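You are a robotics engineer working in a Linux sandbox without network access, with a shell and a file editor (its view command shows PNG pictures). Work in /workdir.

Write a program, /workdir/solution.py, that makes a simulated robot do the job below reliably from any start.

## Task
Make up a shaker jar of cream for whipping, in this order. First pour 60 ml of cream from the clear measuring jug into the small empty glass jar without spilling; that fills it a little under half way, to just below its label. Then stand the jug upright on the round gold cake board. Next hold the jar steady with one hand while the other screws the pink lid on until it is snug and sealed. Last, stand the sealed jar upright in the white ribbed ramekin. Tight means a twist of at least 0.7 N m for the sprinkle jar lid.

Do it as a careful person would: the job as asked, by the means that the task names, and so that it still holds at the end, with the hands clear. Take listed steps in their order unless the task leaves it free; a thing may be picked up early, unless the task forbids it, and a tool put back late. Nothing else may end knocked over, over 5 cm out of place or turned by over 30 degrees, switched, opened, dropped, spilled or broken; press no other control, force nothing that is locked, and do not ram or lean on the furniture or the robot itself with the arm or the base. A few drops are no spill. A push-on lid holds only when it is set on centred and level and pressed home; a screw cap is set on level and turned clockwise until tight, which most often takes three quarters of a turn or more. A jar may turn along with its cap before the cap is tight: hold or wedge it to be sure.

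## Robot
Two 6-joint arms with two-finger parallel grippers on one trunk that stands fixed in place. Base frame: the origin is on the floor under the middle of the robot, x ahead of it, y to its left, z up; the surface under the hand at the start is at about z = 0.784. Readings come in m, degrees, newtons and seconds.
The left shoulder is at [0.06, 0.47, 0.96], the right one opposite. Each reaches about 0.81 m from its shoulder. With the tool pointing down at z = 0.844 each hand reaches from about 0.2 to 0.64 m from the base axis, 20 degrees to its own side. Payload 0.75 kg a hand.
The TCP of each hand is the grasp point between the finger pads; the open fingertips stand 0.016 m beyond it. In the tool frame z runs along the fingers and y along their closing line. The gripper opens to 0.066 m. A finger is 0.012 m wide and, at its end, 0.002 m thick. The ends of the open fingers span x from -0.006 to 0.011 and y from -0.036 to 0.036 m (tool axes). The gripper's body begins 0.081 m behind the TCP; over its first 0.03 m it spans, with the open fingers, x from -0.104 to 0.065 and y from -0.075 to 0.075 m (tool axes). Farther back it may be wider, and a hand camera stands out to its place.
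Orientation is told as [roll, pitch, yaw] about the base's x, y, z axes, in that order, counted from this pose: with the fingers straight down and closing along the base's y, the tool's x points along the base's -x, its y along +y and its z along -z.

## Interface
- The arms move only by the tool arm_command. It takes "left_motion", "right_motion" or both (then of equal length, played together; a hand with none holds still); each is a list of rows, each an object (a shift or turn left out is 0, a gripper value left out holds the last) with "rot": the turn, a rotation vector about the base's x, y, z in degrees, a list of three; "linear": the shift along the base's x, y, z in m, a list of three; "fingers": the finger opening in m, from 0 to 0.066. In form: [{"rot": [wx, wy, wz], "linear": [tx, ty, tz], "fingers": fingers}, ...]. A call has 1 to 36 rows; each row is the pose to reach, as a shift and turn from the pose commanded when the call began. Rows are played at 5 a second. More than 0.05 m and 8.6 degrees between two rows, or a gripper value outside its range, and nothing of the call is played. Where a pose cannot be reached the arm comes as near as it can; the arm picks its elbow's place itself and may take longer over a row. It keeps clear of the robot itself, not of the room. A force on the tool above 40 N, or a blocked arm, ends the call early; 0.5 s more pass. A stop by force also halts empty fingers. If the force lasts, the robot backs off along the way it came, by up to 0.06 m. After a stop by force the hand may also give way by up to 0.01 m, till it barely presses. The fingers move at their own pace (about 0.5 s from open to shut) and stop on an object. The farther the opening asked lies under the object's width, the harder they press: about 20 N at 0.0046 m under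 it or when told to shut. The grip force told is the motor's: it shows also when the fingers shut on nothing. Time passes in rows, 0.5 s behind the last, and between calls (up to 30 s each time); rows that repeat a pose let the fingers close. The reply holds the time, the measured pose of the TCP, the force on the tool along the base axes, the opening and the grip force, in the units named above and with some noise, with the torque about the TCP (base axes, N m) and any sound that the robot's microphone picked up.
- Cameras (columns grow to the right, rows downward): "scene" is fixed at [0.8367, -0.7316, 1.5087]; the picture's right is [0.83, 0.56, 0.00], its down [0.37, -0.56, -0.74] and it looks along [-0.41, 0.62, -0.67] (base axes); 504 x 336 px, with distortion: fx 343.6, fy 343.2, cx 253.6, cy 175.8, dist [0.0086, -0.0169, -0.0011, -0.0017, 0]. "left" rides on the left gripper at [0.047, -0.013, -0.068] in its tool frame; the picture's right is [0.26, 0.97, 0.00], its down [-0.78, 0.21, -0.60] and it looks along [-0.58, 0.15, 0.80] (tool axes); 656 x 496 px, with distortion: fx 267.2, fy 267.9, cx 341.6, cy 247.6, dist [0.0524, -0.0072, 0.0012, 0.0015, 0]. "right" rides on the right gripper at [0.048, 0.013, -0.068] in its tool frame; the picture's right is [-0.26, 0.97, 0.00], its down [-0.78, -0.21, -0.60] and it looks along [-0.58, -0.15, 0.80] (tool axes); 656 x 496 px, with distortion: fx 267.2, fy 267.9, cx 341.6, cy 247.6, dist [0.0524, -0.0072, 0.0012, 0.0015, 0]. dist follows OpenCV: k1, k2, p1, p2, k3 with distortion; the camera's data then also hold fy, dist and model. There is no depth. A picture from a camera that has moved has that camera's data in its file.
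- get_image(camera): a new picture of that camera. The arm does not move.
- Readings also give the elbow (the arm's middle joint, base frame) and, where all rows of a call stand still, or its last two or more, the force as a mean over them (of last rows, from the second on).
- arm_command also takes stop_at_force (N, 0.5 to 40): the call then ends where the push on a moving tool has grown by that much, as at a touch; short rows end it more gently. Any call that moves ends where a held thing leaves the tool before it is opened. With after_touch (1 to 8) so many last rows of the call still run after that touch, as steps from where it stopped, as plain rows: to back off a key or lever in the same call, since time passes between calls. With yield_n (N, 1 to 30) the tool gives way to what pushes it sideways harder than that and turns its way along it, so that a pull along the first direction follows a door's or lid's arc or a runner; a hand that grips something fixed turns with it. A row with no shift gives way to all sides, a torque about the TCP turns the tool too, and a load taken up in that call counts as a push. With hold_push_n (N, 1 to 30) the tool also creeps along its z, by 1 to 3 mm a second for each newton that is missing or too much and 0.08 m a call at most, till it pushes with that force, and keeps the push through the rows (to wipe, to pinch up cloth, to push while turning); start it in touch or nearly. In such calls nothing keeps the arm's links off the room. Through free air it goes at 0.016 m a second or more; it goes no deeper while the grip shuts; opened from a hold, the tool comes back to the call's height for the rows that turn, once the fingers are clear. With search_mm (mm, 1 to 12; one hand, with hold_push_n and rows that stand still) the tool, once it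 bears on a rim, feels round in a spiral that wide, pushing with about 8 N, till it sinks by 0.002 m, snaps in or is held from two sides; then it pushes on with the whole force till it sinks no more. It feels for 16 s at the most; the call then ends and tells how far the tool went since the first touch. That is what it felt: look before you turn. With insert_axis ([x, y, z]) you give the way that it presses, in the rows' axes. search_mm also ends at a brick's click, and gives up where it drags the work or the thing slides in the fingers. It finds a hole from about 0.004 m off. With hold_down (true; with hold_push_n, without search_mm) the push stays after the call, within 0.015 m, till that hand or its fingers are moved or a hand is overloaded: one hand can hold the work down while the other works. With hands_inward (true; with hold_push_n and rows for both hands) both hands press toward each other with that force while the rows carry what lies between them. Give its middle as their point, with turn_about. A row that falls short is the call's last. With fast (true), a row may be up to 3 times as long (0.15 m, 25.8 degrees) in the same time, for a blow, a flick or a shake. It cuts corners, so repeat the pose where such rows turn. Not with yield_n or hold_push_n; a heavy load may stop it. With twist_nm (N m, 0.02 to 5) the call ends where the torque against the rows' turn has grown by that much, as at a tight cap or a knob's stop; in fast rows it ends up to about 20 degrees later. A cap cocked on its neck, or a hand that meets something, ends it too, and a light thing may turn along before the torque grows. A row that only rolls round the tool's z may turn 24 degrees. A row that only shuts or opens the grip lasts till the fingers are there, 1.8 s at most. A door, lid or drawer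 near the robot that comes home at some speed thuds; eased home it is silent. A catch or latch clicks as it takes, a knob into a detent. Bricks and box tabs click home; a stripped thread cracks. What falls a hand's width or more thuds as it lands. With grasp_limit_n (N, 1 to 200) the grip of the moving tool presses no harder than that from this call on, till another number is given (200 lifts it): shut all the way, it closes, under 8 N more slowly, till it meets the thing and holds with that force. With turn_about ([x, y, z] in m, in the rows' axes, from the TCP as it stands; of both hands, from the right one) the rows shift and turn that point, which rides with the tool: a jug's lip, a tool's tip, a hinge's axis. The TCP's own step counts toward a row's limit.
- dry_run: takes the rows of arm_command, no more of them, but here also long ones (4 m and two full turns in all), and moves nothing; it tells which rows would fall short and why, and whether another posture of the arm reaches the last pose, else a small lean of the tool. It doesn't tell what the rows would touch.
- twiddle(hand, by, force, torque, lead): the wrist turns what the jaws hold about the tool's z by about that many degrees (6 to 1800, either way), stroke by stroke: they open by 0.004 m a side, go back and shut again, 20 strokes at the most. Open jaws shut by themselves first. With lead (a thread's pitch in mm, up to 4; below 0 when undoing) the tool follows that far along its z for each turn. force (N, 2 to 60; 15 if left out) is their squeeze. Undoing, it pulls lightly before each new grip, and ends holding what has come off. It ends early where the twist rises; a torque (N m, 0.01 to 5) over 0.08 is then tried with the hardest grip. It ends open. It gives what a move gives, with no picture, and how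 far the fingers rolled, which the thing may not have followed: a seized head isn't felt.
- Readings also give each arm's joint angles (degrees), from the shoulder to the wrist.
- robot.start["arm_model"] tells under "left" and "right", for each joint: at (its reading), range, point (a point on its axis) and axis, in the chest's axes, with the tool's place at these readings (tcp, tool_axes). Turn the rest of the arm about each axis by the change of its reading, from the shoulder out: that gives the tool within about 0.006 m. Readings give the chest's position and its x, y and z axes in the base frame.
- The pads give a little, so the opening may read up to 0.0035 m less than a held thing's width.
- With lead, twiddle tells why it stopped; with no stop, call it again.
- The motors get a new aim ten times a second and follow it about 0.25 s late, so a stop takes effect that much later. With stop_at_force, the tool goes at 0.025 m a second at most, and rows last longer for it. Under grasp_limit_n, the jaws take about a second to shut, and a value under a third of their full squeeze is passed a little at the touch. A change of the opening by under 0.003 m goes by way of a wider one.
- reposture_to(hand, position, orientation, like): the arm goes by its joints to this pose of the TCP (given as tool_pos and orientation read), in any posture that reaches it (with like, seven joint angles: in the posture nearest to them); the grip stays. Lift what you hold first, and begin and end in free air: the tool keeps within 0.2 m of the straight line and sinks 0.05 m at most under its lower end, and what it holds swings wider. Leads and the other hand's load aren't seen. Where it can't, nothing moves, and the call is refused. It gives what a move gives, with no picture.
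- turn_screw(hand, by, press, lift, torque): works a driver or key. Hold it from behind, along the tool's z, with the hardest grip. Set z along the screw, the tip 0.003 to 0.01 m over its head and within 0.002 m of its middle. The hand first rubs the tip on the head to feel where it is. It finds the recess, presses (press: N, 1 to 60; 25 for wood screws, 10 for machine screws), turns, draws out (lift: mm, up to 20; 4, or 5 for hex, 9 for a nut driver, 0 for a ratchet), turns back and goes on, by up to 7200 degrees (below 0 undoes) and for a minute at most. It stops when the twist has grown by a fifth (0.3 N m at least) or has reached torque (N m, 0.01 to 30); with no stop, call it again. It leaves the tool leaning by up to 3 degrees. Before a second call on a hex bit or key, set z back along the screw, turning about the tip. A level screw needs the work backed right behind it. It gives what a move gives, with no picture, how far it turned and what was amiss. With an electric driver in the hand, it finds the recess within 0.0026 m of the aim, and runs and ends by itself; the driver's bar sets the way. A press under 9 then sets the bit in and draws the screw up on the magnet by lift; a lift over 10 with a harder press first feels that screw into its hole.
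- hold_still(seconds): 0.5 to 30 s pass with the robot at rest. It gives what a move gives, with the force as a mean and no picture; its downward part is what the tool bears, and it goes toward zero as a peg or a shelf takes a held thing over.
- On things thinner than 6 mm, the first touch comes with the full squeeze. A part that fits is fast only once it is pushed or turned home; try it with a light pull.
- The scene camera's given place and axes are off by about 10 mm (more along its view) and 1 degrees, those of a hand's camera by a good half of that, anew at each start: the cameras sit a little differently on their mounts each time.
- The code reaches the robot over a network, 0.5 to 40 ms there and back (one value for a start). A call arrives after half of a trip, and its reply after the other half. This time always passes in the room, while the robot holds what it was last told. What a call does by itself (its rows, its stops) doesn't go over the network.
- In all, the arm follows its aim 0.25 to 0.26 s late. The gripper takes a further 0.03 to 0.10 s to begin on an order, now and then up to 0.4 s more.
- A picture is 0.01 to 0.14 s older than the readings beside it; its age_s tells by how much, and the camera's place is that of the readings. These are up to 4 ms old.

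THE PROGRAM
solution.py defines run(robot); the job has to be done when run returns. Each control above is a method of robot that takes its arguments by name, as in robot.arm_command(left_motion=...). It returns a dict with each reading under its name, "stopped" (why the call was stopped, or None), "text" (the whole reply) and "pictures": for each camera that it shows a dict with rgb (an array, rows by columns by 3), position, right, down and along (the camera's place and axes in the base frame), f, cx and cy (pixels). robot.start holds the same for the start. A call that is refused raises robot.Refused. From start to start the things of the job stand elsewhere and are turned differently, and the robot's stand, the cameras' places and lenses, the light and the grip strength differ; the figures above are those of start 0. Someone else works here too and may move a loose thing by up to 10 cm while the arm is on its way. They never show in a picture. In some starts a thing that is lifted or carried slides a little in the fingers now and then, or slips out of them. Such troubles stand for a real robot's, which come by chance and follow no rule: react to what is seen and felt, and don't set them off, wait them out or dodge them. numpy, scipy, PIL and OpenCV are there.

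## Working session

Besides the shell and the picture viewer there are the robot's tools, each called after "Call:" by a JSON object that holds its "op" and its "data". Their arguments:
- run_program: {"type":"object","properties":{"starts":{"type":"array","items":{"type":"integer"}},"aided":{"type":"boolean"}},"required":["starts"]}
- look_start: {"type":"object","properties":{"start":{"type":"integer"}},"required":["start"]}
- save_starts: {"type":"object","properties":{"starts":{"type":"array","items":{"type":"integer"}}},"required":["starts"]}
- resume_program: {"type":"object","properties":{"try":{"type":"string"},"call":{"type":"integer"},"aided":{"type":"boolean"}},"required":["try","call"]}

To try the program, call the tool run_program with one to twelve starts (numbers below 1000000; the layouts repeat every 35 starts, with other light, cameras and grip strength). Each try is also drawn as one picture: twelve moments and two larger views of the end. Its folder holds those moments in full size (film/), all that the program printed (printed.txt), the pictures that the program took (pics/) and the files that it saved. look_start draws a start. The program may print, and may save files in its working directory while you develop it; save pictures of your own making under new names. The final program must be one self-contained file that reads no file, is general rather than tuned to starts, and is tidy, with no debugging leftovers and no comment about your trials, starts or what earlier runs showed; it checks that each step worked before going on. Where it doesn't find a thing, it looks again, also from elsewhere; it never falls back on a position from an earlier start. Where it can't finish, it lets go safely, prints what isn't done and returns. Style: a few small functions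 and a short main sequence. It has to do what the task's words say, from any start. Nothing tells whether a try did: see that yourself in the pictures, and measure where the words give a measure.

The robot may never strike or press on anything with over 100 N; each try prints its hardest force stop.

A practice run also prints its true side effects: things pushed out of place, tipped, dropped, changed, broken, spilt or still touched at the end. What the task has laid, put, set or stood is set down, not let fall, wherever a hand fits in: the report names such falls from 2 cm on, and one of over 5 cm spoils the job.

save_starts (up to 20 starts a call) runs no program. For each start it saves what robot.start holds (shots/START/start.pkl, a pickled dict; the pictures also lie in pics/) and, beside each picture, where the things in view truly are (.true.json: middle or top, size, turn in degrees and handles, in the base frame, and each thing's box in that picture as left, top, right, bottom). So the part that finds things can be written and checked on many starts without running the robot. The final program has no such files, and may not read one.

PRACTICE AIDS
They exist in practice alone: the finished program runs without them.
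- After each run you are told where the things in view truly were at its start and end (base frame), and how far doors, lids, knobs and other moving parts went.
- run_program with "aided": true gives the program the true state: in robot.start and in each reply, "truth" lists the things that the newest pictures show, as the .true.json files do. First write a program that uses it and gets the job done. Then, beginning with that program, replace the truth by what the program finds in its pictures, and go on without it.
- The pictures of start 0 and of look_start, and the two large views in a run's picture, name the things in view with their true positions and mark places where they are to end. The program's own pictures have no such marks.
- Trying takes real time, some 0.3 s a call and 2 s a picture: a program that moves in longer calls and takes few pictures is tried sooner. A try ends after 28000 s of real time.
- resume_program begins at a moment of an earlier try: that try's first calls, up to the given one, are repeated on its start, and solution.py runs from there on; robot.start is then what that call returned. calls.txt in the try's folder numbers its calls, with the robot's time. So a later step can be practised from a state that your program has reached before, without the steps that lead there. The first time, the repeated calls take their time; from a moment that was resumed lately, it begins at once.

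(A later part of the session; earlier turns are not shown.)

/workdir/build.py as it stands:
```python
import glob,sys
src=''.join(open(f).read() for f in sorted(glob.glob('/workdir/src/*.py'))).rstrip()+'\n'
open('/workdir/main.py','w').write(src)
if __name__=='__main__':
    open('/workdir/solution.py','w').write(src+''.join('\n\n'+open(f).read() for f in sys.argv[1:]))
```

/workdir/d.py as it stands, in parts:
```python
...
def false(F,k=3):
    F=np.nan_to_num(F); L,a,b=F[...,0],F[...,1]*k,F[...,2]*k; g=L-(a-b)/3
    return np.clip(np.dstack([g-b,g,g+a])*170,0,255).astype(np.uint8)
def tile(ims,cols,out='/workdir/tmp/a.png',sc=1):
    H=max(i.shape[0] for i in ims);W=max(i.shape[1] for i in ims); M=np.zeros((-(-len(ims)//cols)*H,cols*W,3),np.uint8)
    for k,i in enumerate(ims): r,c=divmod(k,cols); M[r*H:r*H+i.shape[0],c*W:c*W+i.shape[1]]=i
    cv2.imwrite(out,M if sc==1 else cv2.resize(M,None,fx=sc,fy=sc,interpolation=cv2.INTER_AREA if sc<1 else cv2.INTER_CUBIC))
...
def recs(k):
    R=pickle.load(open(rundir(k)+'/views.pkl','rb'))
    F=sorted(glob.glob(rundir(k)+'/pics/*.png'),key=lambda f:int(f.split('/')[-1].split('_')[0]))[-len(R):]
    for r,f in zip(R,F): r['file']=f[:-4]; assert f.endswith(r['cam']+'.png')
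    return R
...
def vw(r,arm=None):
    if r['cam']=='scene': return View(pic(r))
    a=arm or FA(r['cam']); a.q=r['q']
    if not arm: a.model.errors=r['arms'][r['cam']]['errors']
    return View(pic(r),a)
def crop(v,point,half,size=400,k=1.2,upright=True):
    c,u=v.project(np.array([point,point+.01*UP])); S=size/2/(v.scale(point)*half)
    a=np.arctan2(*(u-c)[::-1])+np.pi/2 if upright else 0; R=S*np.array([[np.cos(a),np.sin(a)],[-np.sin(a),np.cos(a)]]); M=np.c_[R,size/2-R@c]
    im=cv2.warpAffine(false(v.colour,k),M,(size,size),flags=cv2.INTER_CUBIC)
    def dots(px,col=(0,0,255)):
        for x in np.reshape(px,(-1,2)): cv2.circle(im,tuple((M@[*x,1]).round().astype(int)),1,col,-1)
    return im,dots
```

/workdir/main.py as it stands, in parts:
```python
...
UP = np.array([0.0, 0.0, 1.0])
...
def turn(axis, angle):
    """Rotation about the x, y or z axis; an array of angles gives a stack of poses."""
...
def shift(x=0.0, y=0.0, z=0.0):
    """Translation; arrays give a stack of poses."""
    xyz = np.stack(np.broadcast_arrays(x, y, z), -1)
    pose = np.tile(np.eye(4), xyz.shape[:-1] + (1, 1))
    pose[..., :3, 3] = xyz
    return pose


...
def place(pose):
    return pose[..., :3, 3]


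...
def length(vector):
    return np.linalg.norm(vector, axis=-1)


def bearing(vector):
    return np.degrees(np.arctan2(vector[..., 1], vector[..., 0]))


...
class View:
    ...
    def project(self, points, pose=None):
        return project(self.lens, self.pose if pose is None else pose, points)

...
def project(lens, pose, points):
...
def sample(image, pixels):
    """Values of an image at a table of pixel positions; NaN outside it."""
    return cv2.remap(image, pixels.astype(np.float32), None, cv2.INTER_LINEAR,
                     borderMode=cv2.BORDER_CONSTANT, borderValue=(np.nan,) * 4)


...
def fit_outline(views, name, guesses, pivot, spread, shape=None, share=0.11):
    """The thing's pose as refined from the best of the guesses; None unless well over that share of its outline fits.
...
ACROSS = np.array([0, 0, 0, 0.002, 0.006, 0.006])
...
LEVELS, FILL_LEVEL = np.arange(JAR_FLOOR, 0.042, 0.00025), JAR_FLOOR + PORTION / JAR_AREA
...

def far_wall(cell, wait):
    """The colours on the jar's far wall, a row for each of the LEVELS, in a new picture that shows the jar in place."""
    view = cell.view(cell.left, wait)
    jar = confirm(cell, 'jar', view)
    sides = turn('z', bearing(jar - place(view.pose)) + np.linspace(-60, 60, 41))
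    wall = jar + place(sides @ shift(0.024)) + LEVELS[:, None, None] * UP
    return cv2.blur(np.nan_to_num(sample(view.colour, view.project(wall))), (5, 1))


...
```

```bash
cd /workdir && for r in runs/032_*; do echo -n "${r#*start}: "; grep LEVEL $r/o.txt | awk '{printf "%s ",$2}' | sed 's/^\(3.0 \)*//'; echo; done; for s in 28 53; do grep TRUE runs/032_start$s/o.txt | grep -oE " jar\([^)]*\)" | uniq | tr '\n' ' '; echo; done; cat > t50.py <<'E'
from d import *
ims=[]
for run in sorted(sum([glob.glob(f'runs/{k}_*') for k in sys.argv[1:]],[])):
    R=[r for r in recs(run[5:]) if 'far_wall' in r['tag']]
    if not R: continue
    r=R[-1]; v=vw(r); known=r['things']['jar']
    sight = place(known) + .0755 * UP - place(v.pose); axes = turn('z', bearing(sight)) @ turn('y', np.degrees(np.arcsin(-sight[2] / length(sight))))
    p=fit_outline([v], 'jar', known, axes, ACROSS); p=known if p is None else p
    im,dots=crop(v,place(p)+.04*UP,.045,330)
    for h,c in ((0,(255,0,0)),(FILL_LEVEL,(0,0,255)),(FILL_LEVEL-.005,(0,255,0)),(FILL_LEVEL+.005,(0,255,0))):
        dots(v.project(place(p)+place(turn('z',bearing(sight))@shift(0,np.array([-.031,-.029,-.027,.027,.029,.031]),h))),c)
    cv2.putText(im,run[5:],(4,16),0,.55,(255,0,0),2); ims.append(im)
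tile(ims,4)
E
python t50.py 032
```

```text
17: 4.0 7.5 10.5 14.3 16.5 19.3 23.8 26.0 29.0 31.5 33.5 34.0 33.8 
20: 4.5 8.3 11.5 15.0 19.0 23.8 26.5 28.5 30.5 30.5 31.0 34.0 33.0 
21: 6.8 9.5 14.0 15.5 20.0 22.0 25.8 27.8 30.8 35.3 35.0 
23: 4.5 8.8 12.0 15.5 17.5 20.3 24.5 25.5 25.8 25.8 33.0 35.8 36.8 
24: 7.8 10.5 13.5 17.0 20.5 24.3 27.0 30.3 32.8 35.0 35.3 
26: 4.8 5.5 8.8 13.0 15.8 18.8 21.5 24.3 27.0 30.0 31.8 33.8 34.0 34.3 
28: 6.8 8.8 13.0 16.0 19.3 22.5 25.5 28.0 31.0 32.5 34.0 33.8 
53: 5.8 9.0 13.3 19.0 19.8 21.5 23.8 25.0 27.5 30.5 32.3 33.3 33.5 34.0 34.8 
 jar(520,-98,46 y119 t0)  jar(300,-6,46 y152 t0)  jar(238,33,46 y152 t0)  jar(304,25,46 y171 t0)  jar(298,15,46 y147 t0)  jar(542,29,54 y-168 t0) 
 jar(397,-31,46 y-34 t0)  jar(474,-38,46 y-36 t0)  jar(360,-4,46 y-24 t0)  jar(359,-10,46 y-37 t0)  jar(635,100,54 y23 t0) 
```

View /workdir/tmp/a.png

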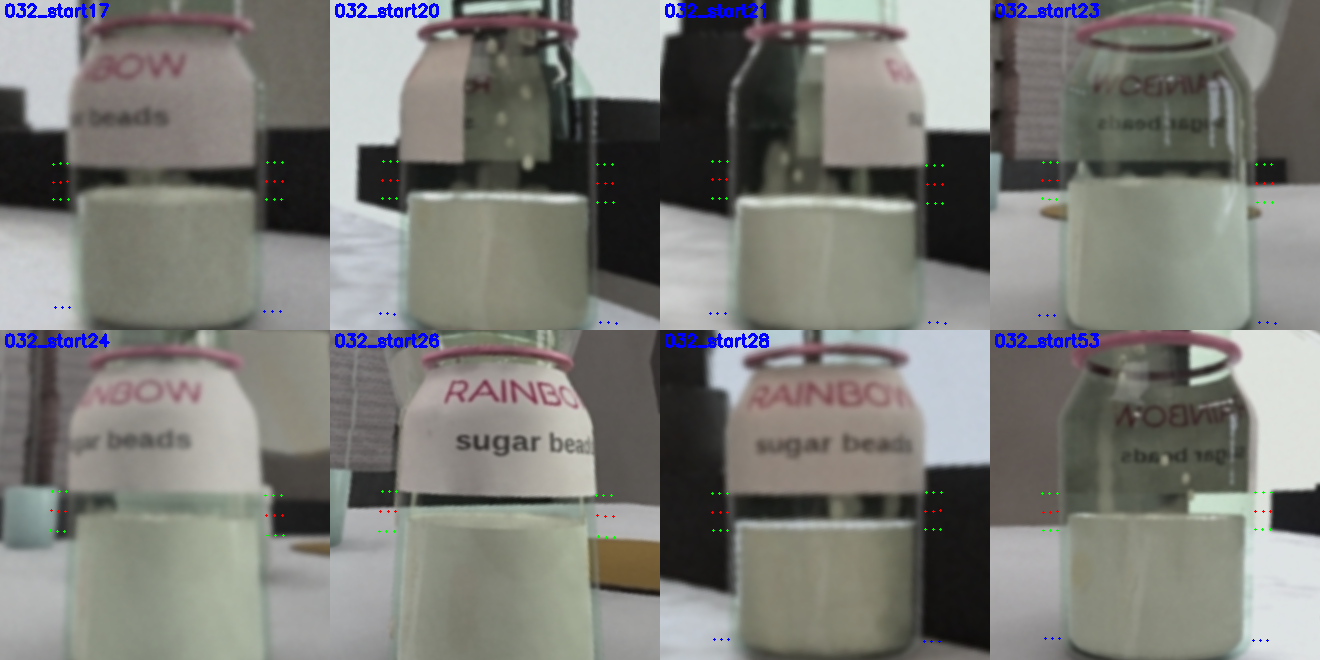

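```bash
cd /workdir && cat > t51.py <<'E'
from d import *
import itertools as it, os
D=pickle.load(open('tmp/walls.pkl','rb')) if os.path.exists('tmp/walls.pkl') else {}
Z=np.arange(-.008,.046,.00025); X=np.linspace(-.028,.028,57)
for run in sorted(sum([glob.glob(f'runs/{k}_*') for k in sys.argv[1:]],[])):
    G=[list(g) for k,g in it.groupby(recs(run[5:]),key=lambda r:'far_wall' in r['tag']) if k]
    if not G or len(G[-1])<10: continue
    W=[];P=[]
    for r in G[-1]:
        v=vw(r); known=r['things']['jar']
        sight = place(known) + .0755 * UP - place(v.pose); axes = turn('z', bearing(sight)) @ turn('y', np.degrees(np.arcsin(-sight[2] / length(sight))))
        p=fit_outline([v], 'jar', known, axes, ACROSS); p=known if p is None else p
        pts=place(p)+place(turn('z',bearing(sight))@shift(np.sqrt(np.maximum(.024**2-X**2,0)),X))+Z[:,None,None]*UP
        W.append(np.nan_to_num(sample(v.colour,v.project(pts))))
        P.append((place(v.pose)[2]-place(p)[2],length(sight[:2])))
    D[run[5:]]=np.array(W); print(run[5:],(np.mean(P,0)*1000).round(),end=' ')
pickle.dump(D,open('tmp/walls.pkl','wb'))
ims=[]
for k,W in D.items():
    im=np.hstack([cv2.resize(false(w[::-1],1.5),(70,216)) for w in (W[0],W[-9],W[-5],W[-1])]); cv2.putText(im,k,(4,12),0,.4,(255,0,0),1); ims.append(np.pad(im,((0,4),(0,6),(0,0)),constant_values=255))
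tile(ims,6)
E
python t51.py 026 030 031 032
```

```text
026_start0 [ 48. 154.] 026_start11 [ 40. 191.] 026_start22 [ 39. 157.] 026_start8 [ 45. 173.] 030_start13 [ 48. 188.] 030_start18 [ 41. 147.] 030_start19 [ 44. 188.] 030_start25 [ 50. 157.] 030_start30 [ 44. 153.] 030_start4 [ 40. 143.] 030_start7 [ 42. 173.] 031_start10 [ 36. 160.] 031_start12 [ 49. 231.] 031_start14 [ 43. 172.] 031_start15 [ 52. 186.] 031_start39 [ 39. 159.] 031_start5 [ 43. 144.] 031_start53 [ 42. 149.] 031_start9 [ 48. 171.] 032_start17 [ 48. 184.] 032_start20 [ 41. 180.] 032_start21 [ 49. 221.] 032_start23 [ 42. 157.] 032_start24 [ 39. 186.] 032_start26 [ 45. 150.] 032_start28 [ 41. 220.] 032_start53 [ 39. 149.] 
```

View /workdir/tmp/a.png

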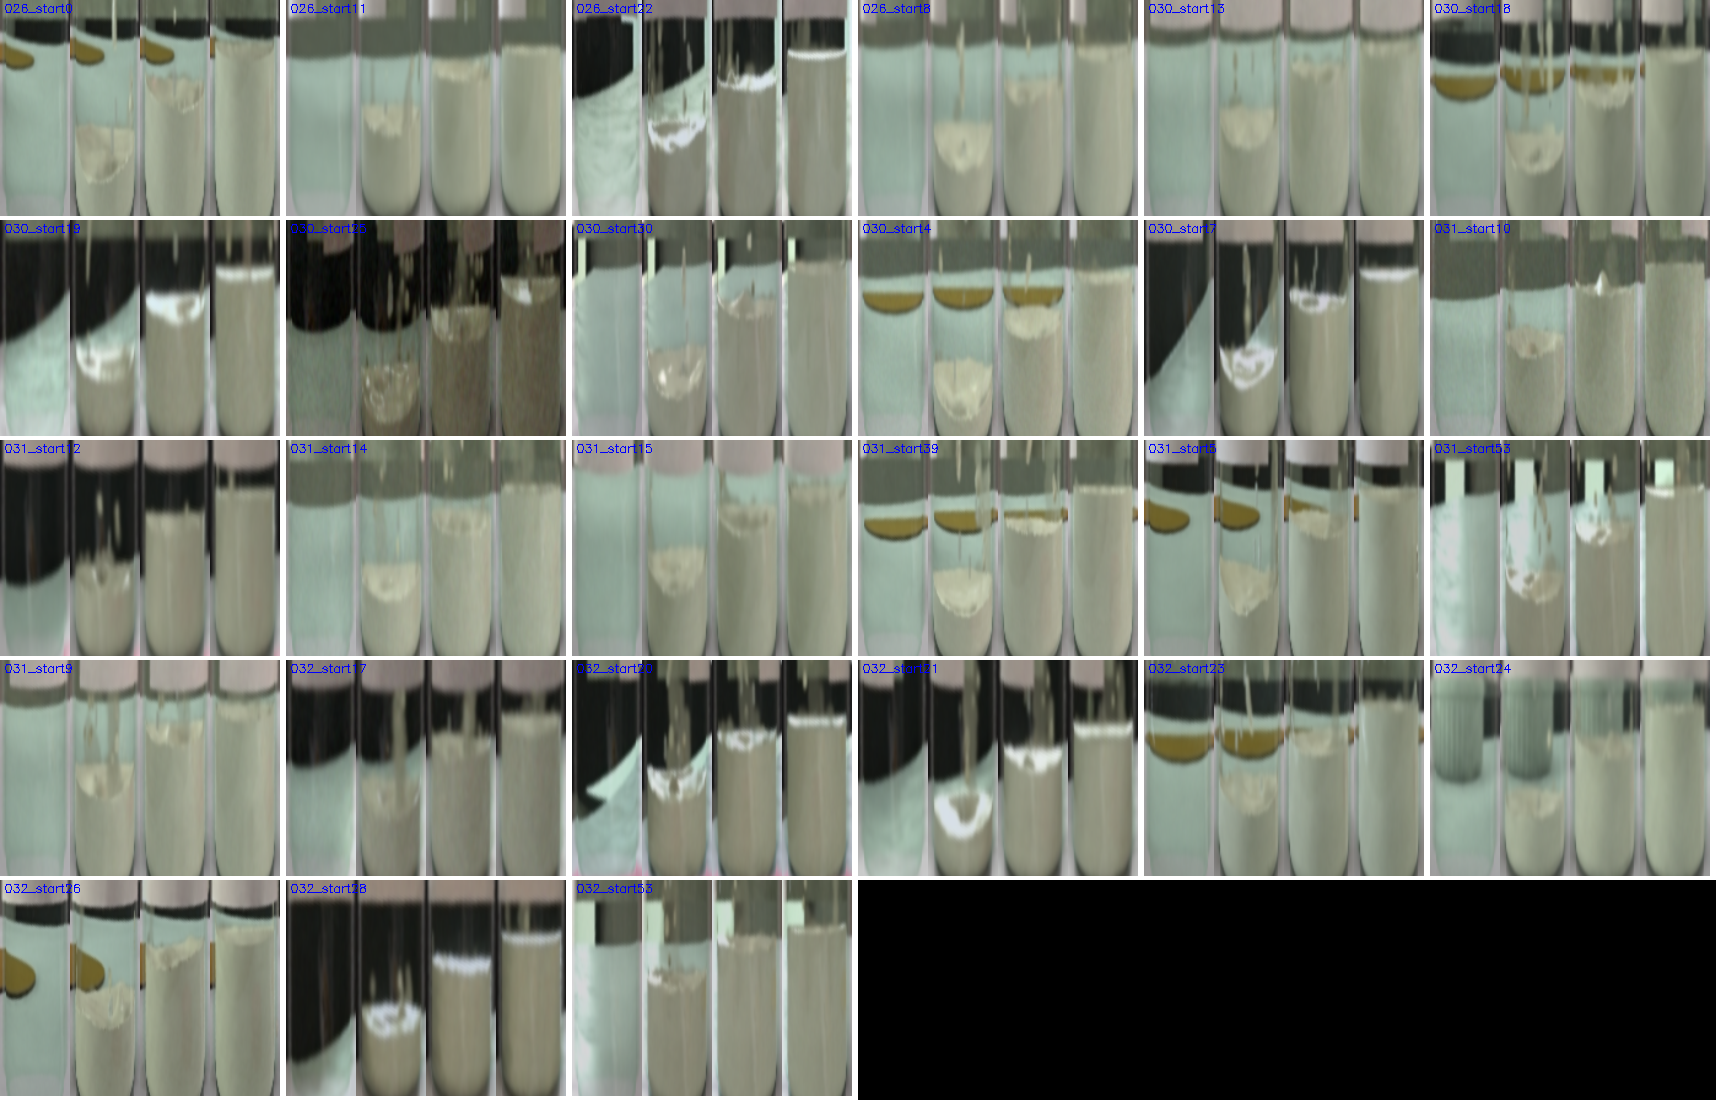

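```bash
cd /workdir && wc -l src/*.py && cat src/i_pour.py
```

```text
  145 src/a_geometry.py
   58 src/b_view.py
  230 src/c_find.py
   76 src/d_calib.py
  198 src/e_arm.py
  133 src/f_plan.py
  164 src/g_look.py
  224 src/h_move.py
  132 src/i_pour.py
  171 src/j_screw.py
   56 src/k_main.py
 1587 total
# ---------------------------------------------------------------- pouring

LIP = np.array([-0.0705, 0, 0.145])
LEVELS, FILL_LEVEL = np.arange(JAR_FLOOR, 0.042, 0.00025), JAR_FLOOR + PORTION / JAR_AREA
READY_TILT, BRINK_TILT, LAST_TILT = 54, 61, 77


def pouring(jar, heading, tilt, extra=0.0):
    """The jug's pose when it is tilted toward the heading, with its lip nearing the jar's mouth as the tilt grows."""
    back = np.interp(tilt, (0, 45, BRINK_TILT), (0.045, 0.012, 0.001))
    height = np.interp(tilt, (0, 30, READY_TILT, BRINK_TILT), (0.172 + extra, 0.165 + 0.7 * extra, 0.155, 0.109))
    lip = shift(*place(jar)) @ turn('z', heading) @ shift(-back, 0, height)
    return lip @ turn('y', tilt) @ turn('z', 180) @ shift(*-LIP)


def level_lookouts(jar):
    """Tool poses that put the camera level with the cream in the filled jar."""
    distance, dip, yaw = np.array([*itertools.product((0.15, 0.18, 0.22), (30, 42, 18, 50), range(0, 360, 10))]).T
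    return shift(*place(jar)) @ turn('z', yaw) @ shift(-distance, 0, 0.042) @ pointing(dip) @ shift(*-LENS_AT)


def pour_plans(cell):
    """Ways to bring the jug to the jar, each with the left arm's postures for watching the jug and the level."""
    jar = cell.things['jar']
    ways = pouring(jar, np.arange(0, 360, 10)[:, None], np.array([0, 20, 40, READY_TILT, BRINK_TILT, LAST_TILT]))
    for plan in plans(cell, 'jug', [cell.right], HANDLE_GRIPS, ways[load_room(cell, 'jug', ways, ['jar']).min(1) > 0.01]):
        heading = bearing(-plan.goal[:2, 0])
        others = np.concatenate([swept(plan.arm, pouring(jar, heading, np.arange(0, 80, 11)) @ plan.grip, plan.bend),
                                 *balls_at(pouring(jar, heading, np.arange(0, 80, 11)), LOAD_BALLS['jug'])])
        ready = pouring(jar, heading, READY_TILT)
        points = np.array([place(jar) + 0.075 * UP, *moved(ready, np.array([(-0.05, 0, 0.05), (0, 0, 0)]))])
        screens = swept(plan.arm, ready @ plan.grip, plan.bend, bare=True)
        high = choose_lookout(cell.left, lookouts(points[:2].mean(0), (62, 50)), points, others, screens)
        low = choose_lookout(cell.left, level_lookouts(jar), moved(jar, circle(0.02, 0.02, 4)), others, screens)
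        if high is not None and low is not None:
            yield plan, high, low


def far_wall(cell, wait):
    """The colours on the jar's far wall, a row for each of the LEVELS, in a new picture that shows the jar in place."""
    view = cell.view(cell.left, wait)
    jar = confirm(cell, 'jar', view)
    sides = turn('z', bearing(jar - place(view.pose)) + np.linspace(-60, 60, 41))
    wall = jar + place(sides @ shift(0.024)) + LEVELS[:, None, None] * UP
    return cv2.blur(np.nan_to_num(sample(view.colour, view.project(wall))), (5, 1))


def cream_level(wall, before, old_level):
    """The height up to which the wall looks unlike it did before, when the cream stood at the old level."""
    change = np.min([np.abs((wall - np.roll(before, rows, 0)) / (0.2, 0.035, 0.05)).max(2) for rows in range(-6, 7)], 0)
    return LEVELS[np.argmax(np.cumsum(np.maximum(ramp(change, 0.4, 1).mean(1), LEVELS <= old_level) - 0.55))]


def jug_tilt(arm):
    return np.degrees(np.arccos(min(arm.model.tool(arm.aim)[2, :3] @ arm.grip[2, :3], 1)))


def tilt_jug(arm, pose_at, tilt, step=1.5):
    first = jug_tilt(arm)
    arm.trace(pose_at(np.linspace(first, tilt, int(abs(tilt - first) / step) + 2)[1:]) @ arm.grip)


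def fill(cell, pose_at):
    """Tilt the jug on, the slower the fuller the jar, and tilt it back in time. Near the end each gush is waited for."""
    arm, rise = cell.right, 0
    before = far_wall(cell, 0.5), cell.level
    try:
        while cell.level < FILL_LEVEL - 0.0017 and (tilt := jug_tilt(arm)) < LAST_TILT - 5:
            step = 3.5 if tilt < BRINK_TILT - 1 else 0.5 if cell.level < 0.012 else 0.35 if cell.level < 0.027 else 0.15
            gushing = rise > 0.0008 and cell.level + 3 * rise > FILL_LEVEL
            if not gushing:
                tilt_jug(arm, pose_at, tilt + step, step=0.8)
            rise = cream_level(far_wall(cell, wait=float(gushing)), *before) - cell.level
            cell.level += rise
    finally:
        tilt_jug(arm, pose_at, min(jug_tilt(arm), BRINK_TILT), step=4)
        cell.call('hold_still', seconds=2)
    cell.level = cream_level(far_wall(cell, 0.5), *before)


def jug_room(cell):
    """The room there is to pour or, wherever the jar stands, to take the jug in a way that suits pouring."""
    handy = abs(wrap(bearing(cell.things['jug'][:2, 0]) - handy_turn(cell.spot('jug')))) < 60
    return max(take_room(cell.right, 'jug', HANDLE_GRIPS[0], -1)[1][0] * handy, room_of(pour_plans(cell)))


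def arrange(cell):
    """See that the jug, the lid and the jar stand where the hands can work with them."""
    make_room(cell, 'jug', JUG_GRIPS, partial(jug_room, cell))
    bring_lid_in_reach(cell)
    make_room(cell, 'jar', JAR_GRIPS, lambda: (room := lid_room(cell)) and min(room, room_of(pour_plans(cell))))
    if not any(pour_plans(cell)):
        make_room(cell, 'jug', JUG_GRIPS, lambda: room_of(pour_plans(cell)))


def pour_cream(cell):
    arm, eye = cell.right, cell.left
    if not (arm.load == 'jug' and abs(arm.grip[2, 2]) < 0.5 and any(pour_plans(cell))):
        arrange(cell)
    plan, high, low = best(pour_plans(cell), 'pour')
    pose_at = partial(pouring, cell.things['jar'], bearing(-plan.goal[:2, 0]))

    def check():
        view = cell.view(eye)
        confirm(cell, 'jar', view)
        if not inspect(arm, [view]):
            raise Trouble('the jug has shifted in the hand')

    if not arm.load:
        pick_up(plan)
    travel(eye, high)
    confirm(cell, 'jar', cell.view(eye))
    carry(plan)
    check()
    try:
        tilt_jug(arm, pose_at, READY_TILT)
        arm.settle()
        check()
        come_down(eye, low, 'jar', eye)
        fill(cell, pose_at)
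    except Trouble:
        pose_at = partial(pose_at, extra=0.08)  # the jar may be anywhere below
        raise
    finally:
        if arm.grips('jug'):
            tilt_jug(arm, pose_at, 0)


def park_jug(cell):
    stand(cell, 'jug', JUG_GRIPS, 'board')
```

```bash
cd /workdir && cat t50.py t51.py d.py dbg.py build.py ed.py; ls
```

```text
from d import *
ims=[]
for run in sorted(sum([glob.glob(f'runs/{k}_*') for k in sys.argv[1:]],[])):
    R=[r for r in recs(run[5:]) if 'far_wall' in r['tag']]
    if not R: continue
    r=R[-1]; v=vw(r); known=r['things']['jar']
    sight = place(known) + .0755 * UP - place(v.pose); axes = turn('z', bearing(sight)) @ turn('y', np.degrees(np.arcsin(-sight[2] / length(sight))))
    p=fit_outline([v], 'jar', known, axes, ACROSS); p=known if p is None else p
    im,dots=crop(v,place(p)+.04*UP,.045,330)
    for h,c in ((0,(255,0,0)),(FILL_LEVEL,(0,0,255)),(FILL_LEVEL-.005,(0,255,0)),(FILL_LEVEL+.005,(0,255,0))):
        dots(v.project(place(p)+place(turn('z',bearing(sight))@shift(0,np.array([-.031,-.029,-.027,.027,.029,.031]),h))),c)
    cv2.putText(im,run[5:],(4,16),0,.55,(255,0,0),2); ims.append(im)
tile(ims,4)
from d import *
import itertools as it, os
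D=pickle.load(open('tmp/walls.pkl','rb')) if os.path.exists('tmp/walls.pkl') else {}
Z=np.arange(-.008,.046,.00025); X=np.linspace(-.028,.028,57)
for run in sorted(sum([glob.glob(f'runs/{k}_*') for k in sys.argv[1:]],[])):
    G=[list(g) for k,g in it.groupby(recs(run[5:]),key=lambda r:'far_wall' in r['tag']) if k]
    if not G or len(G[-1])<10: continue
    W=[];P=[]
    for r in G[-1]:
        v=vw(r); known=r['things']['jar']
        sight = place(known) + .0755 * UP - place(v.pose); axes = turn('z', bearing(sight)) @ turn('y', np.degrees(np.arcsin(-sight[2] / length(sight))))
        p=fit_outline([v], 'jar', known, axes, ACROSS); p=known if p is None else p
        pts=place(p)+place(turn('z',bearing(sight))@shift(np.sqrt(np.maximum(.024**2-X**2,0)),X))+Z[:,None,None]*UP
        W.append(np.nan_to_num(sample(v.colour,v.project(pts))))
        P.append((place(v.pose)[2]-place(p)[2],length(sight[:2])))
    D[run[5:]]=np.array(W); print(run[5:],(np.mean(P,0)*1000).round(),end=' ')
pickle.dump(D,open('tmp/walls.pkl','wb'))
ims=[]
for k,W in D.items():
    im=np.hstack([cv2.resize(false(w[::-1],1.5),(70,216)) for w in (W[0],W[-9],W[-5],W[-1])]); cv2.putText(im,k,(4,12),0,.4,(255,0,0),1); ims.append(np.pad(im,((0,4),(0,6),(0,0)),constant_values=255))
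tile(ims,6)
import sys; sys.path.insert(0,'/workdir')
import build
from main import *
import main, pickle, json, time, glob
np.set_printoptions(suppress=True,linewidth=220,precision=3)
NAMES={'measuring jug':'jug','sprinkle jar':'jar','sprinkle jar lid':'lid','cake board':'board','ramekin':'ramekin','candle cup':'cup'}
def tr(things):
    o={}
    for t in things:
        if t['name'] in NAMES:
            c=np.array(t['centre'][:2])
            if t['name']=='measuring jug': y=np.radians(t['yaw']); c=c-.0147*np.array([np.cos(y),np.sin(y)]); o['yaw']=t['yaw']
            o[NAMES[t['name']]]=c
    return o
def truth(s): return tr([t for c in ('left','right','scene') for t in json.load(open(f'/workdir/shots/{s}/pics/000_{c}.true.json'))['things']])
def start(s): return pickle.load(open(f'/workdir/shots/{s}/start.pkl','rb'))
def false(F,k=3):
    F=np.nan_to_num(F); L,a,b=F[...,0],F[...,1]*k,F[...,2]*k; g=L-(a-b)/3
    return np.clip(np.dstack([g-b,g,g+a])*170,0,255).astype(np.uint8)
def tile(ims,cols,out='/workdir/tmp/a.png',sc=1):
    H=max(i.shape[0] for i in ims);W=max(i.shape[1] for i in ims); M=np.zeros((-(-len(ims)//cols)*H,cols*W,3),np.uint8)
    for k,i in enumerate(ims): r,c=divmod(k,cols); M[r*H:r*H+i.shape[0],c*W:c*W+i.shape[1]]=i
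    cv2.imwrite(out,M if sc==1 else cv2.resize(M,None,fx=sc,fy=sc,interpolation=cv2.INTER_AREA if sc<1 else cv2.INTER_CUBIC))
def readq(h,r):
    qr=np.delete(r[h+'_joint angles'],2)*JOINT_SIGNS[h]; o=r[h+'_orientation']
    q=inverse(h,shift(*r[h+'_tool_pos'])@turn('z',o[2])@turn('y',o[1])@turn('x',o[0])@pointing(90),np.sign(qr[4]))
    return q if np.abs(q-qr).max()<.3 else qr
class FA:
    def __init__(s,h): s.model=Model(h); s.side=h
def mkviews(log):
    A={h:FA(h) for h in('left','right')}; V=[]
    for h,q,r,g in log: A[h].q=readq(h,r); V.append(View(g['pictures'][h],A[h]))
    return A,V
def rundir(k): return sorted(glob.glob(f'/workdir/runs/*{k}'))[-1] if not str(k)[:3].isdigit() or '_' in str(k) else sorted(glob.glob(f'/workdir/runs/{k}*'))[-1]
def recs(k):
    R=pickle.load(open(rundir(k)+'/views.pkl','rb'))
    F=sorted(glob.glob(rundir(k)+'/pics/*.png'),key=lambda f:int(f.split('/')[-1].split('_')[0]))[-len(R):]
    for r,f in zip(R,F): r['file']=f[:-4]; assert f.endswith(r['cam']+'.png')
    return R
def pic(r):
    p=json.load(open(r['file']+'.json')); p['rgb']=cv2.imread(r['file']+'.png')[...,::-1]; return p
def vw(r,arm=None):
    if r['cam']=='scene': return View(pic(r))
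    a=arm or FA(r['cam']); a.q=r['q']
    if not arm: a.model.errors=r['arms'][r['cam']]['errors']
    return View(pic(r),a)
def crop(v,point,half,size=400,k=1.2,upright=True):
    c,u=v.project(np.array([point,point+.01*UP])); S=size/2/(v.scale(point)*half)
    a=np.arctan2(*(u-c)[::-1])+np.pi/2 if upright else 0; R=S*np.array([[np.cos(a),np.sin(a)],[-np.sin(a),np.cos(a)]]); M=np.c_[R,size/2-R@c]
    im=cv2.warpAffine(false(v.colour,k),M,(size,size),flags=cv2.INTER_CUBIC)
    def dots(px,col=(0,0,255)):
        for x in np.reshape(px,(-1,2)): cv2.circle(im,tuple((M@[*x,1]).round().astype(int)),1,col,-1)
    return im,dots
import sys, pickle, time, traceback, os
np.set_printoptions(suppress=True, linewidth=250, precision=1)
_N = {'measuring jug': 'jug', 'sprinkle jar': 'jar', 'sprinkle jar lid': 'lid', 'cake board': 'board', 'ramekin': 'ramekin', 'candle cup': 'cup'}
_S = dict(n=0, truth={}, views=[], cell=None, t0=time.time())
_O = open('o.txt', 'w', buffering=1)
def _p(*a): print(*a, file=_O)
def _stack():
    return '>'.join( f.name for f in traceback.extract_stack() if f.filename == _stack.__code__.co_filename and not f.name.startswith(('_', '<')) and f.name not in ('run', 'call', 'play', 'follow', 'trace', 'attempt'))
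def _truth(r):
    out = []
    for t in r.get('truth') or []:
        n = _N.get(t['name'])
        if n:
            v = (*t['centre'], t['yaw'], t['tilt'])
            if _S['truth'].get(n) != v: out.append(f"{n}({v[0]*1000:.0f},{v[1]*1000:.0f},{v[2]*1000-784:.0f} y{v[3]:.0f} t{v[4]})")
            _S['truth'][n] = v
    return ' '.join(out)
_C = {'jug': (0.0147, 0, 0.0725), 'jar': (0, 0, .0465), 'shaker': (0, 0, .0465), 'lid': (0, 0, .0075), 'board': (0, 0, 0), 'ramekin': (0, 0, .023)}
def _bel(n, pose):
    c = place(pose @ shift(*_C[n])) * 1000
    return f"~{n}({c[0]:.1f},{c[1]:.1f},{c[2]-784:.1f} y{bearing(pose[:2,0]):.1f} t{np.degrees(np.arccos(min(1,pose[2,2]))):.1f})"
class _R:
    def __init__(s, r): s.r = r; s.start = r.start; s.Refused = r.Refused
    def __getattr__(s, name):
        def _f(**k):
            _S['n'] += 1
            r = getattr(s.r, name)(**k)
            h = k.get('hand') or k.get('camera') or ('left' if 'left_motion' in k else 'right' if 'right_motion' in k else '')
            extra = [x for x in r['text'].split('\n') if x and not x.startswith(('left_', 'right_', 'chest', 'clock', 'stops so')) and 'joints allow' not in x and name != 'get_image']
            m = ''; c = _S['cell']
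            if h in ('left', 'right') and name != 'get_image':
                c.reply = r; a = getattr(c, h)
                m = f"rows {len(k.get(h+'_motion',[]))} p {place(a.pose)*1000-[0,0,784]} q6 {a.q[5]:.0f} gap {a.gap*1000:.1f} {r[h+'_grip_force']:.0f}N tz {r[h+'_wrist_torque'][2]:.2f} " + (_bel(a.load, a.load_pose) if a.load else '')
            tr = _truth(r)
            if name != 'hold_still' or tr or r.get('stopped'): _p(_S['n'], r.get('clock'), h[:1], _stack(), m, tr, r.get('stopped') or '', ' | '.join(extra)[:200])
            return r
        return _f
_ci = Cell.__init__
def _init(s, robot):
    _S['cell'] = s; _ci(s, robot)
    if os.path.exists('/workdir/tmp/resume.txt') and robot.start['clock'] > 0:
        f = open('/workdir/tmp/resume.txt').read().strip(); d, arms, n = pickle.load(open(f, 'rb')); vars(s).update(d); _S['n'] = n
        for a, (v, e) in zip(s.arms, arms): vars(a).update(v); a.model.errors = e
Cell.__init__ = _init
def _save(tag):
    c = _S['cell']
    pickle.dump(({k: v for k, v in vars(c).items() if k not in ('robot', 'reply', 'arms', 'left', 'right')}, [({k: v for k, v in vars(a).items() if k not in ('cell', 'model')}, a.model.errors) for a in c.arms], _S['n']), open(f"state_{_S['n']}_{tag}.pkl", 'wb'))
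_cv = Cell.view
def _view(s, arm=None, *a, **k):
    v = _cv(s, arm, *a, **k)
    _S['views'].append(dict(n=_S['n'], cam=arm.side if arm else 'scene', tag=_stack(), pose=v.pose, q=v.q, things=dict(s.things), truth=dict(_S['truth']), clock=s.reply['clock'], cream=CREAM - JAR_AREA * (s.level - JAR_FLOOR),
                            arms={a.side: dict(pose=a.pose, load=a.load, grip=a.grip, errors=a.model.errors, gap=a.gap) for a in s.arms}))
    return v
Cell.view = _view
def _wrap(name, before=None, after=None):
    f = globals().get(name)
    if f is None: return
    def _g(*a, **k):
        if before and before(*a, **k) == 'skip': return
        r = f(*a, **k)
        if after: after(r, *a, **k)
        return r
    _g.__doc__ = f.__doc__; globals()[name] = _g
def _desc(p):
    g = [f'{k[:-6]}{i}' for k, v in list(globals().items()) if k.endswith('_GRIPS') for i, x in enumerate(v) if x is p.grip]
    return f"   PLAN {p.name} {p.arm.side} {p.bend:+.0f} {g} {place(p.start)[:2]*1000}->{place(p.goal)[:2]*1000} turn {wrap(bearing(p.goal[:2,0])-bearing(p.start[:2,0])):.0f} h{p.height*1000:.0f} r{p.room*1000:.0f}"
_wrap('calibrate', after=lambda r, *a: _p('   CALIB', {k: round(float(v), 2) for k, v in r.items()}, *[(x.model.errors / Model.SPREAD) for x in _S['cell'].arms]))
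_wrap('take_stock', after=lambda r, c, *a: _p('   STOCK', *[_bel(n, p) for n, p in c.things.items()], '\n   TRUE', *[f"{n}({v[0]*1000:.0f},{v[1]*1000:.0f},{v[2]*1000-784:.0f} y{v[3]:.0f} t{v[4]})" for n, v in _S['truth'].items()]))
_wrap('fit_outline', after=lambda r, v, n, pose, *a, **k: _p('   FIT', n, fit_outline.last[0], fit_outline.last[1] * 1e3, _bel(n, r) if r is not None else 'NONE'))
_wrap('pick_up', before=lambda p, *a, **k: _p(_desc(p)))
_wrap('watch', after=lambda r, a, *b: r is a and _p('   OWN EYE'))
_wrap('carry', before=lambda p, *a: _p(_desc(p)))
_wrap('cream_level', after=lambda r, *a: _p(f'   LEVEL {r*1000:.1f}'))
_fo = Arm.follow; _S['follow'] = []
def _follow(s, path, *a, **k):
    d = dict(side=s.side, q0=s.q, path=np.array(path), sag=s.sag.copy(), fr=s.friction.copy(), load=s.load, tag=_stack()); r = _fo(s, path, *a, **k); d.update(q=s.q, n=_S['n']); _S['follow'].append(d); return r
Arm.follow = _follow
_STEPS = ['look_around', 'pour_cream', 'park_jug', 'screw_lid', 'seat_jar']
def _step(name):
    def _b(*a):
        if _S.get('skip') and _S['skip'] != name: return 'skip'
        _S['skip'] = None; _p('STEP', name, f"real {time.time()-_S['t0']:.0f}s"); _save(name)
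    _wrap(name, before=_b)
for _x in _STEPS: _step(_x)
STEPS = tuple(s._replace(do=globals()[s.do.__name__]) for s in STEPS)
_ti = Trouble.__init__
Trouble.__init__ = lambda s, *a: (_ti(s, *a), _p('TROUBLE', *a, '@', _stack()))[0]
_run = run
def run(robot):
    if robot.start['clock'] > 0: _S['skip'] = open('/workdir/tmp/resume.txt').read().strip()[:-4].split('state_')[1].split('_', 1)[1]
    _p(_truth(robot.start))
    try: _run(_R(robot))
    except Exception: _p(traceback.format_exc()[-900:]); print(traceback.format_exc()[-200:])
    _p('END', _S['n'], f"real {time.time()-_S['t0']:.0f}s", _S['truth'])
    pickle.dump(_S['follow'], open('follow.pkl', 'wb'))
    pickle.dump(_S['views'], open('views.pkl', 'wb'))
def _rg(r, arm, side):
    t = _S['truth']; _S['rg'] = _S.get('rg', 0) + 1
    if 'lid' in t:
        rel = t['jar'][3] - t['lid'][3]; _S.setdefault('rel0', rel); _p(f"   X regrip rel {(rel - _S['rel0'] + 20) % 360 - 20:.0f}", (np.subtract(t['lid'][:3], t['jar'][:3]) * 1000).round(), t['lid'][4], t['jar'][4])
_wrap('regrip', after=_rg)
_wrap('tighten', after=lambda r, *a: (_p('   X tight', r), _rg(0, 0, 0)))
if 0: _wrap('in_sight', after=lambda r, *a: len(r) == 1 and r[0] < .7 and _p('   BLIND', _stack(), *[f'low {((b := all_balls(x))[:, 2] - b[:, 3]).min() * 1e3 - 784:.0f} tcp {place(x.pose)[2] * 1e3 - 784:.0f} dip {np.degrees(np.arcsin(-x.pose[2, 2])):.0f}' for x in _S['cell'].arms[:1]], r, [int(sees(a[1], p)[0]) for p in a[2]], (place(np.linalg.inv(a[1][0]) @ shift(*a[2].mean(0))) - LENS_AT) * 1e3))
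import glob,sys
src=''.join(open(f).read() for f in sorted(glob.glob('/workdir/src/*.py'))).rstrip()+'\n'
open('/workdir/main.py','w').write(src)
if __name__=='__main__':
    open('/workdir/solution.py','w').write(src+''.join('\n\n'+open(f).read() for f in sys.argv[1:]))
import glob
def rep(a,b):
    hits=[f for f in glob.glob('/workdir/src/*.py')+['/workdir/dbg.py'] if a in open(f).read()]
    assert len(hits)==1 and open(hits[0]).read().count(a)==1,(hits,a)
    s=open(hits[0]).read(); open(hits[0],'w').write(s.replace(a,b))
def fn(name,new):
    """replace top-level or method def"""
    import re
    hits=[]
    for f in glob.glob('/workdir/src/*.py'):
        s=open(f).read()
        for m in re.finditer(r'^( *)def '+name+r'\(.*\n(?:(?:\1 .*\n|\n)*\1 .*\n)',s,re.M): hits.append((f,s,m))
    assert len(hits)==1,(name,len(hits))
    f,s,m=hits[0]; new=new.strip('\n')
    open(f,'w').write(s[:m.start()]+new+'\n'+s[m.end():] if new else s[:m.start()]+s[m.end():].lstrip('\n'))
__pycache__
ba.py
build.py
d.py
dbg.py
dev.py
dg.sh
e1.py
ed.py
exp.py
exp2.py
fake.py
kfit.py
kfit2.py
kin.py
lay.py
main.py
mont.py
pics
pnp.py
rect.py
runs
sc.sh
sh.py
shots
sim.py
sims.sh
slide.py
solution.py
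src
start0
t1.py
t10.py
t11.py
t12.py
t13.py
t14.py
t15.py
t15b.py
t16.py
t17.py
t18.py
t19.py
t2.py
t20.py
t21.py
t22.py
t3.py
t4.py
t40.py
t41.py
t42.py
t43.py
t44.py
t45.py
t46.py
t47.py
t48.py
t49.py
t5.py
t50.py
t51.py
t6.py
t7.py
t8.py
t9.py
tg.sh
tmp
```

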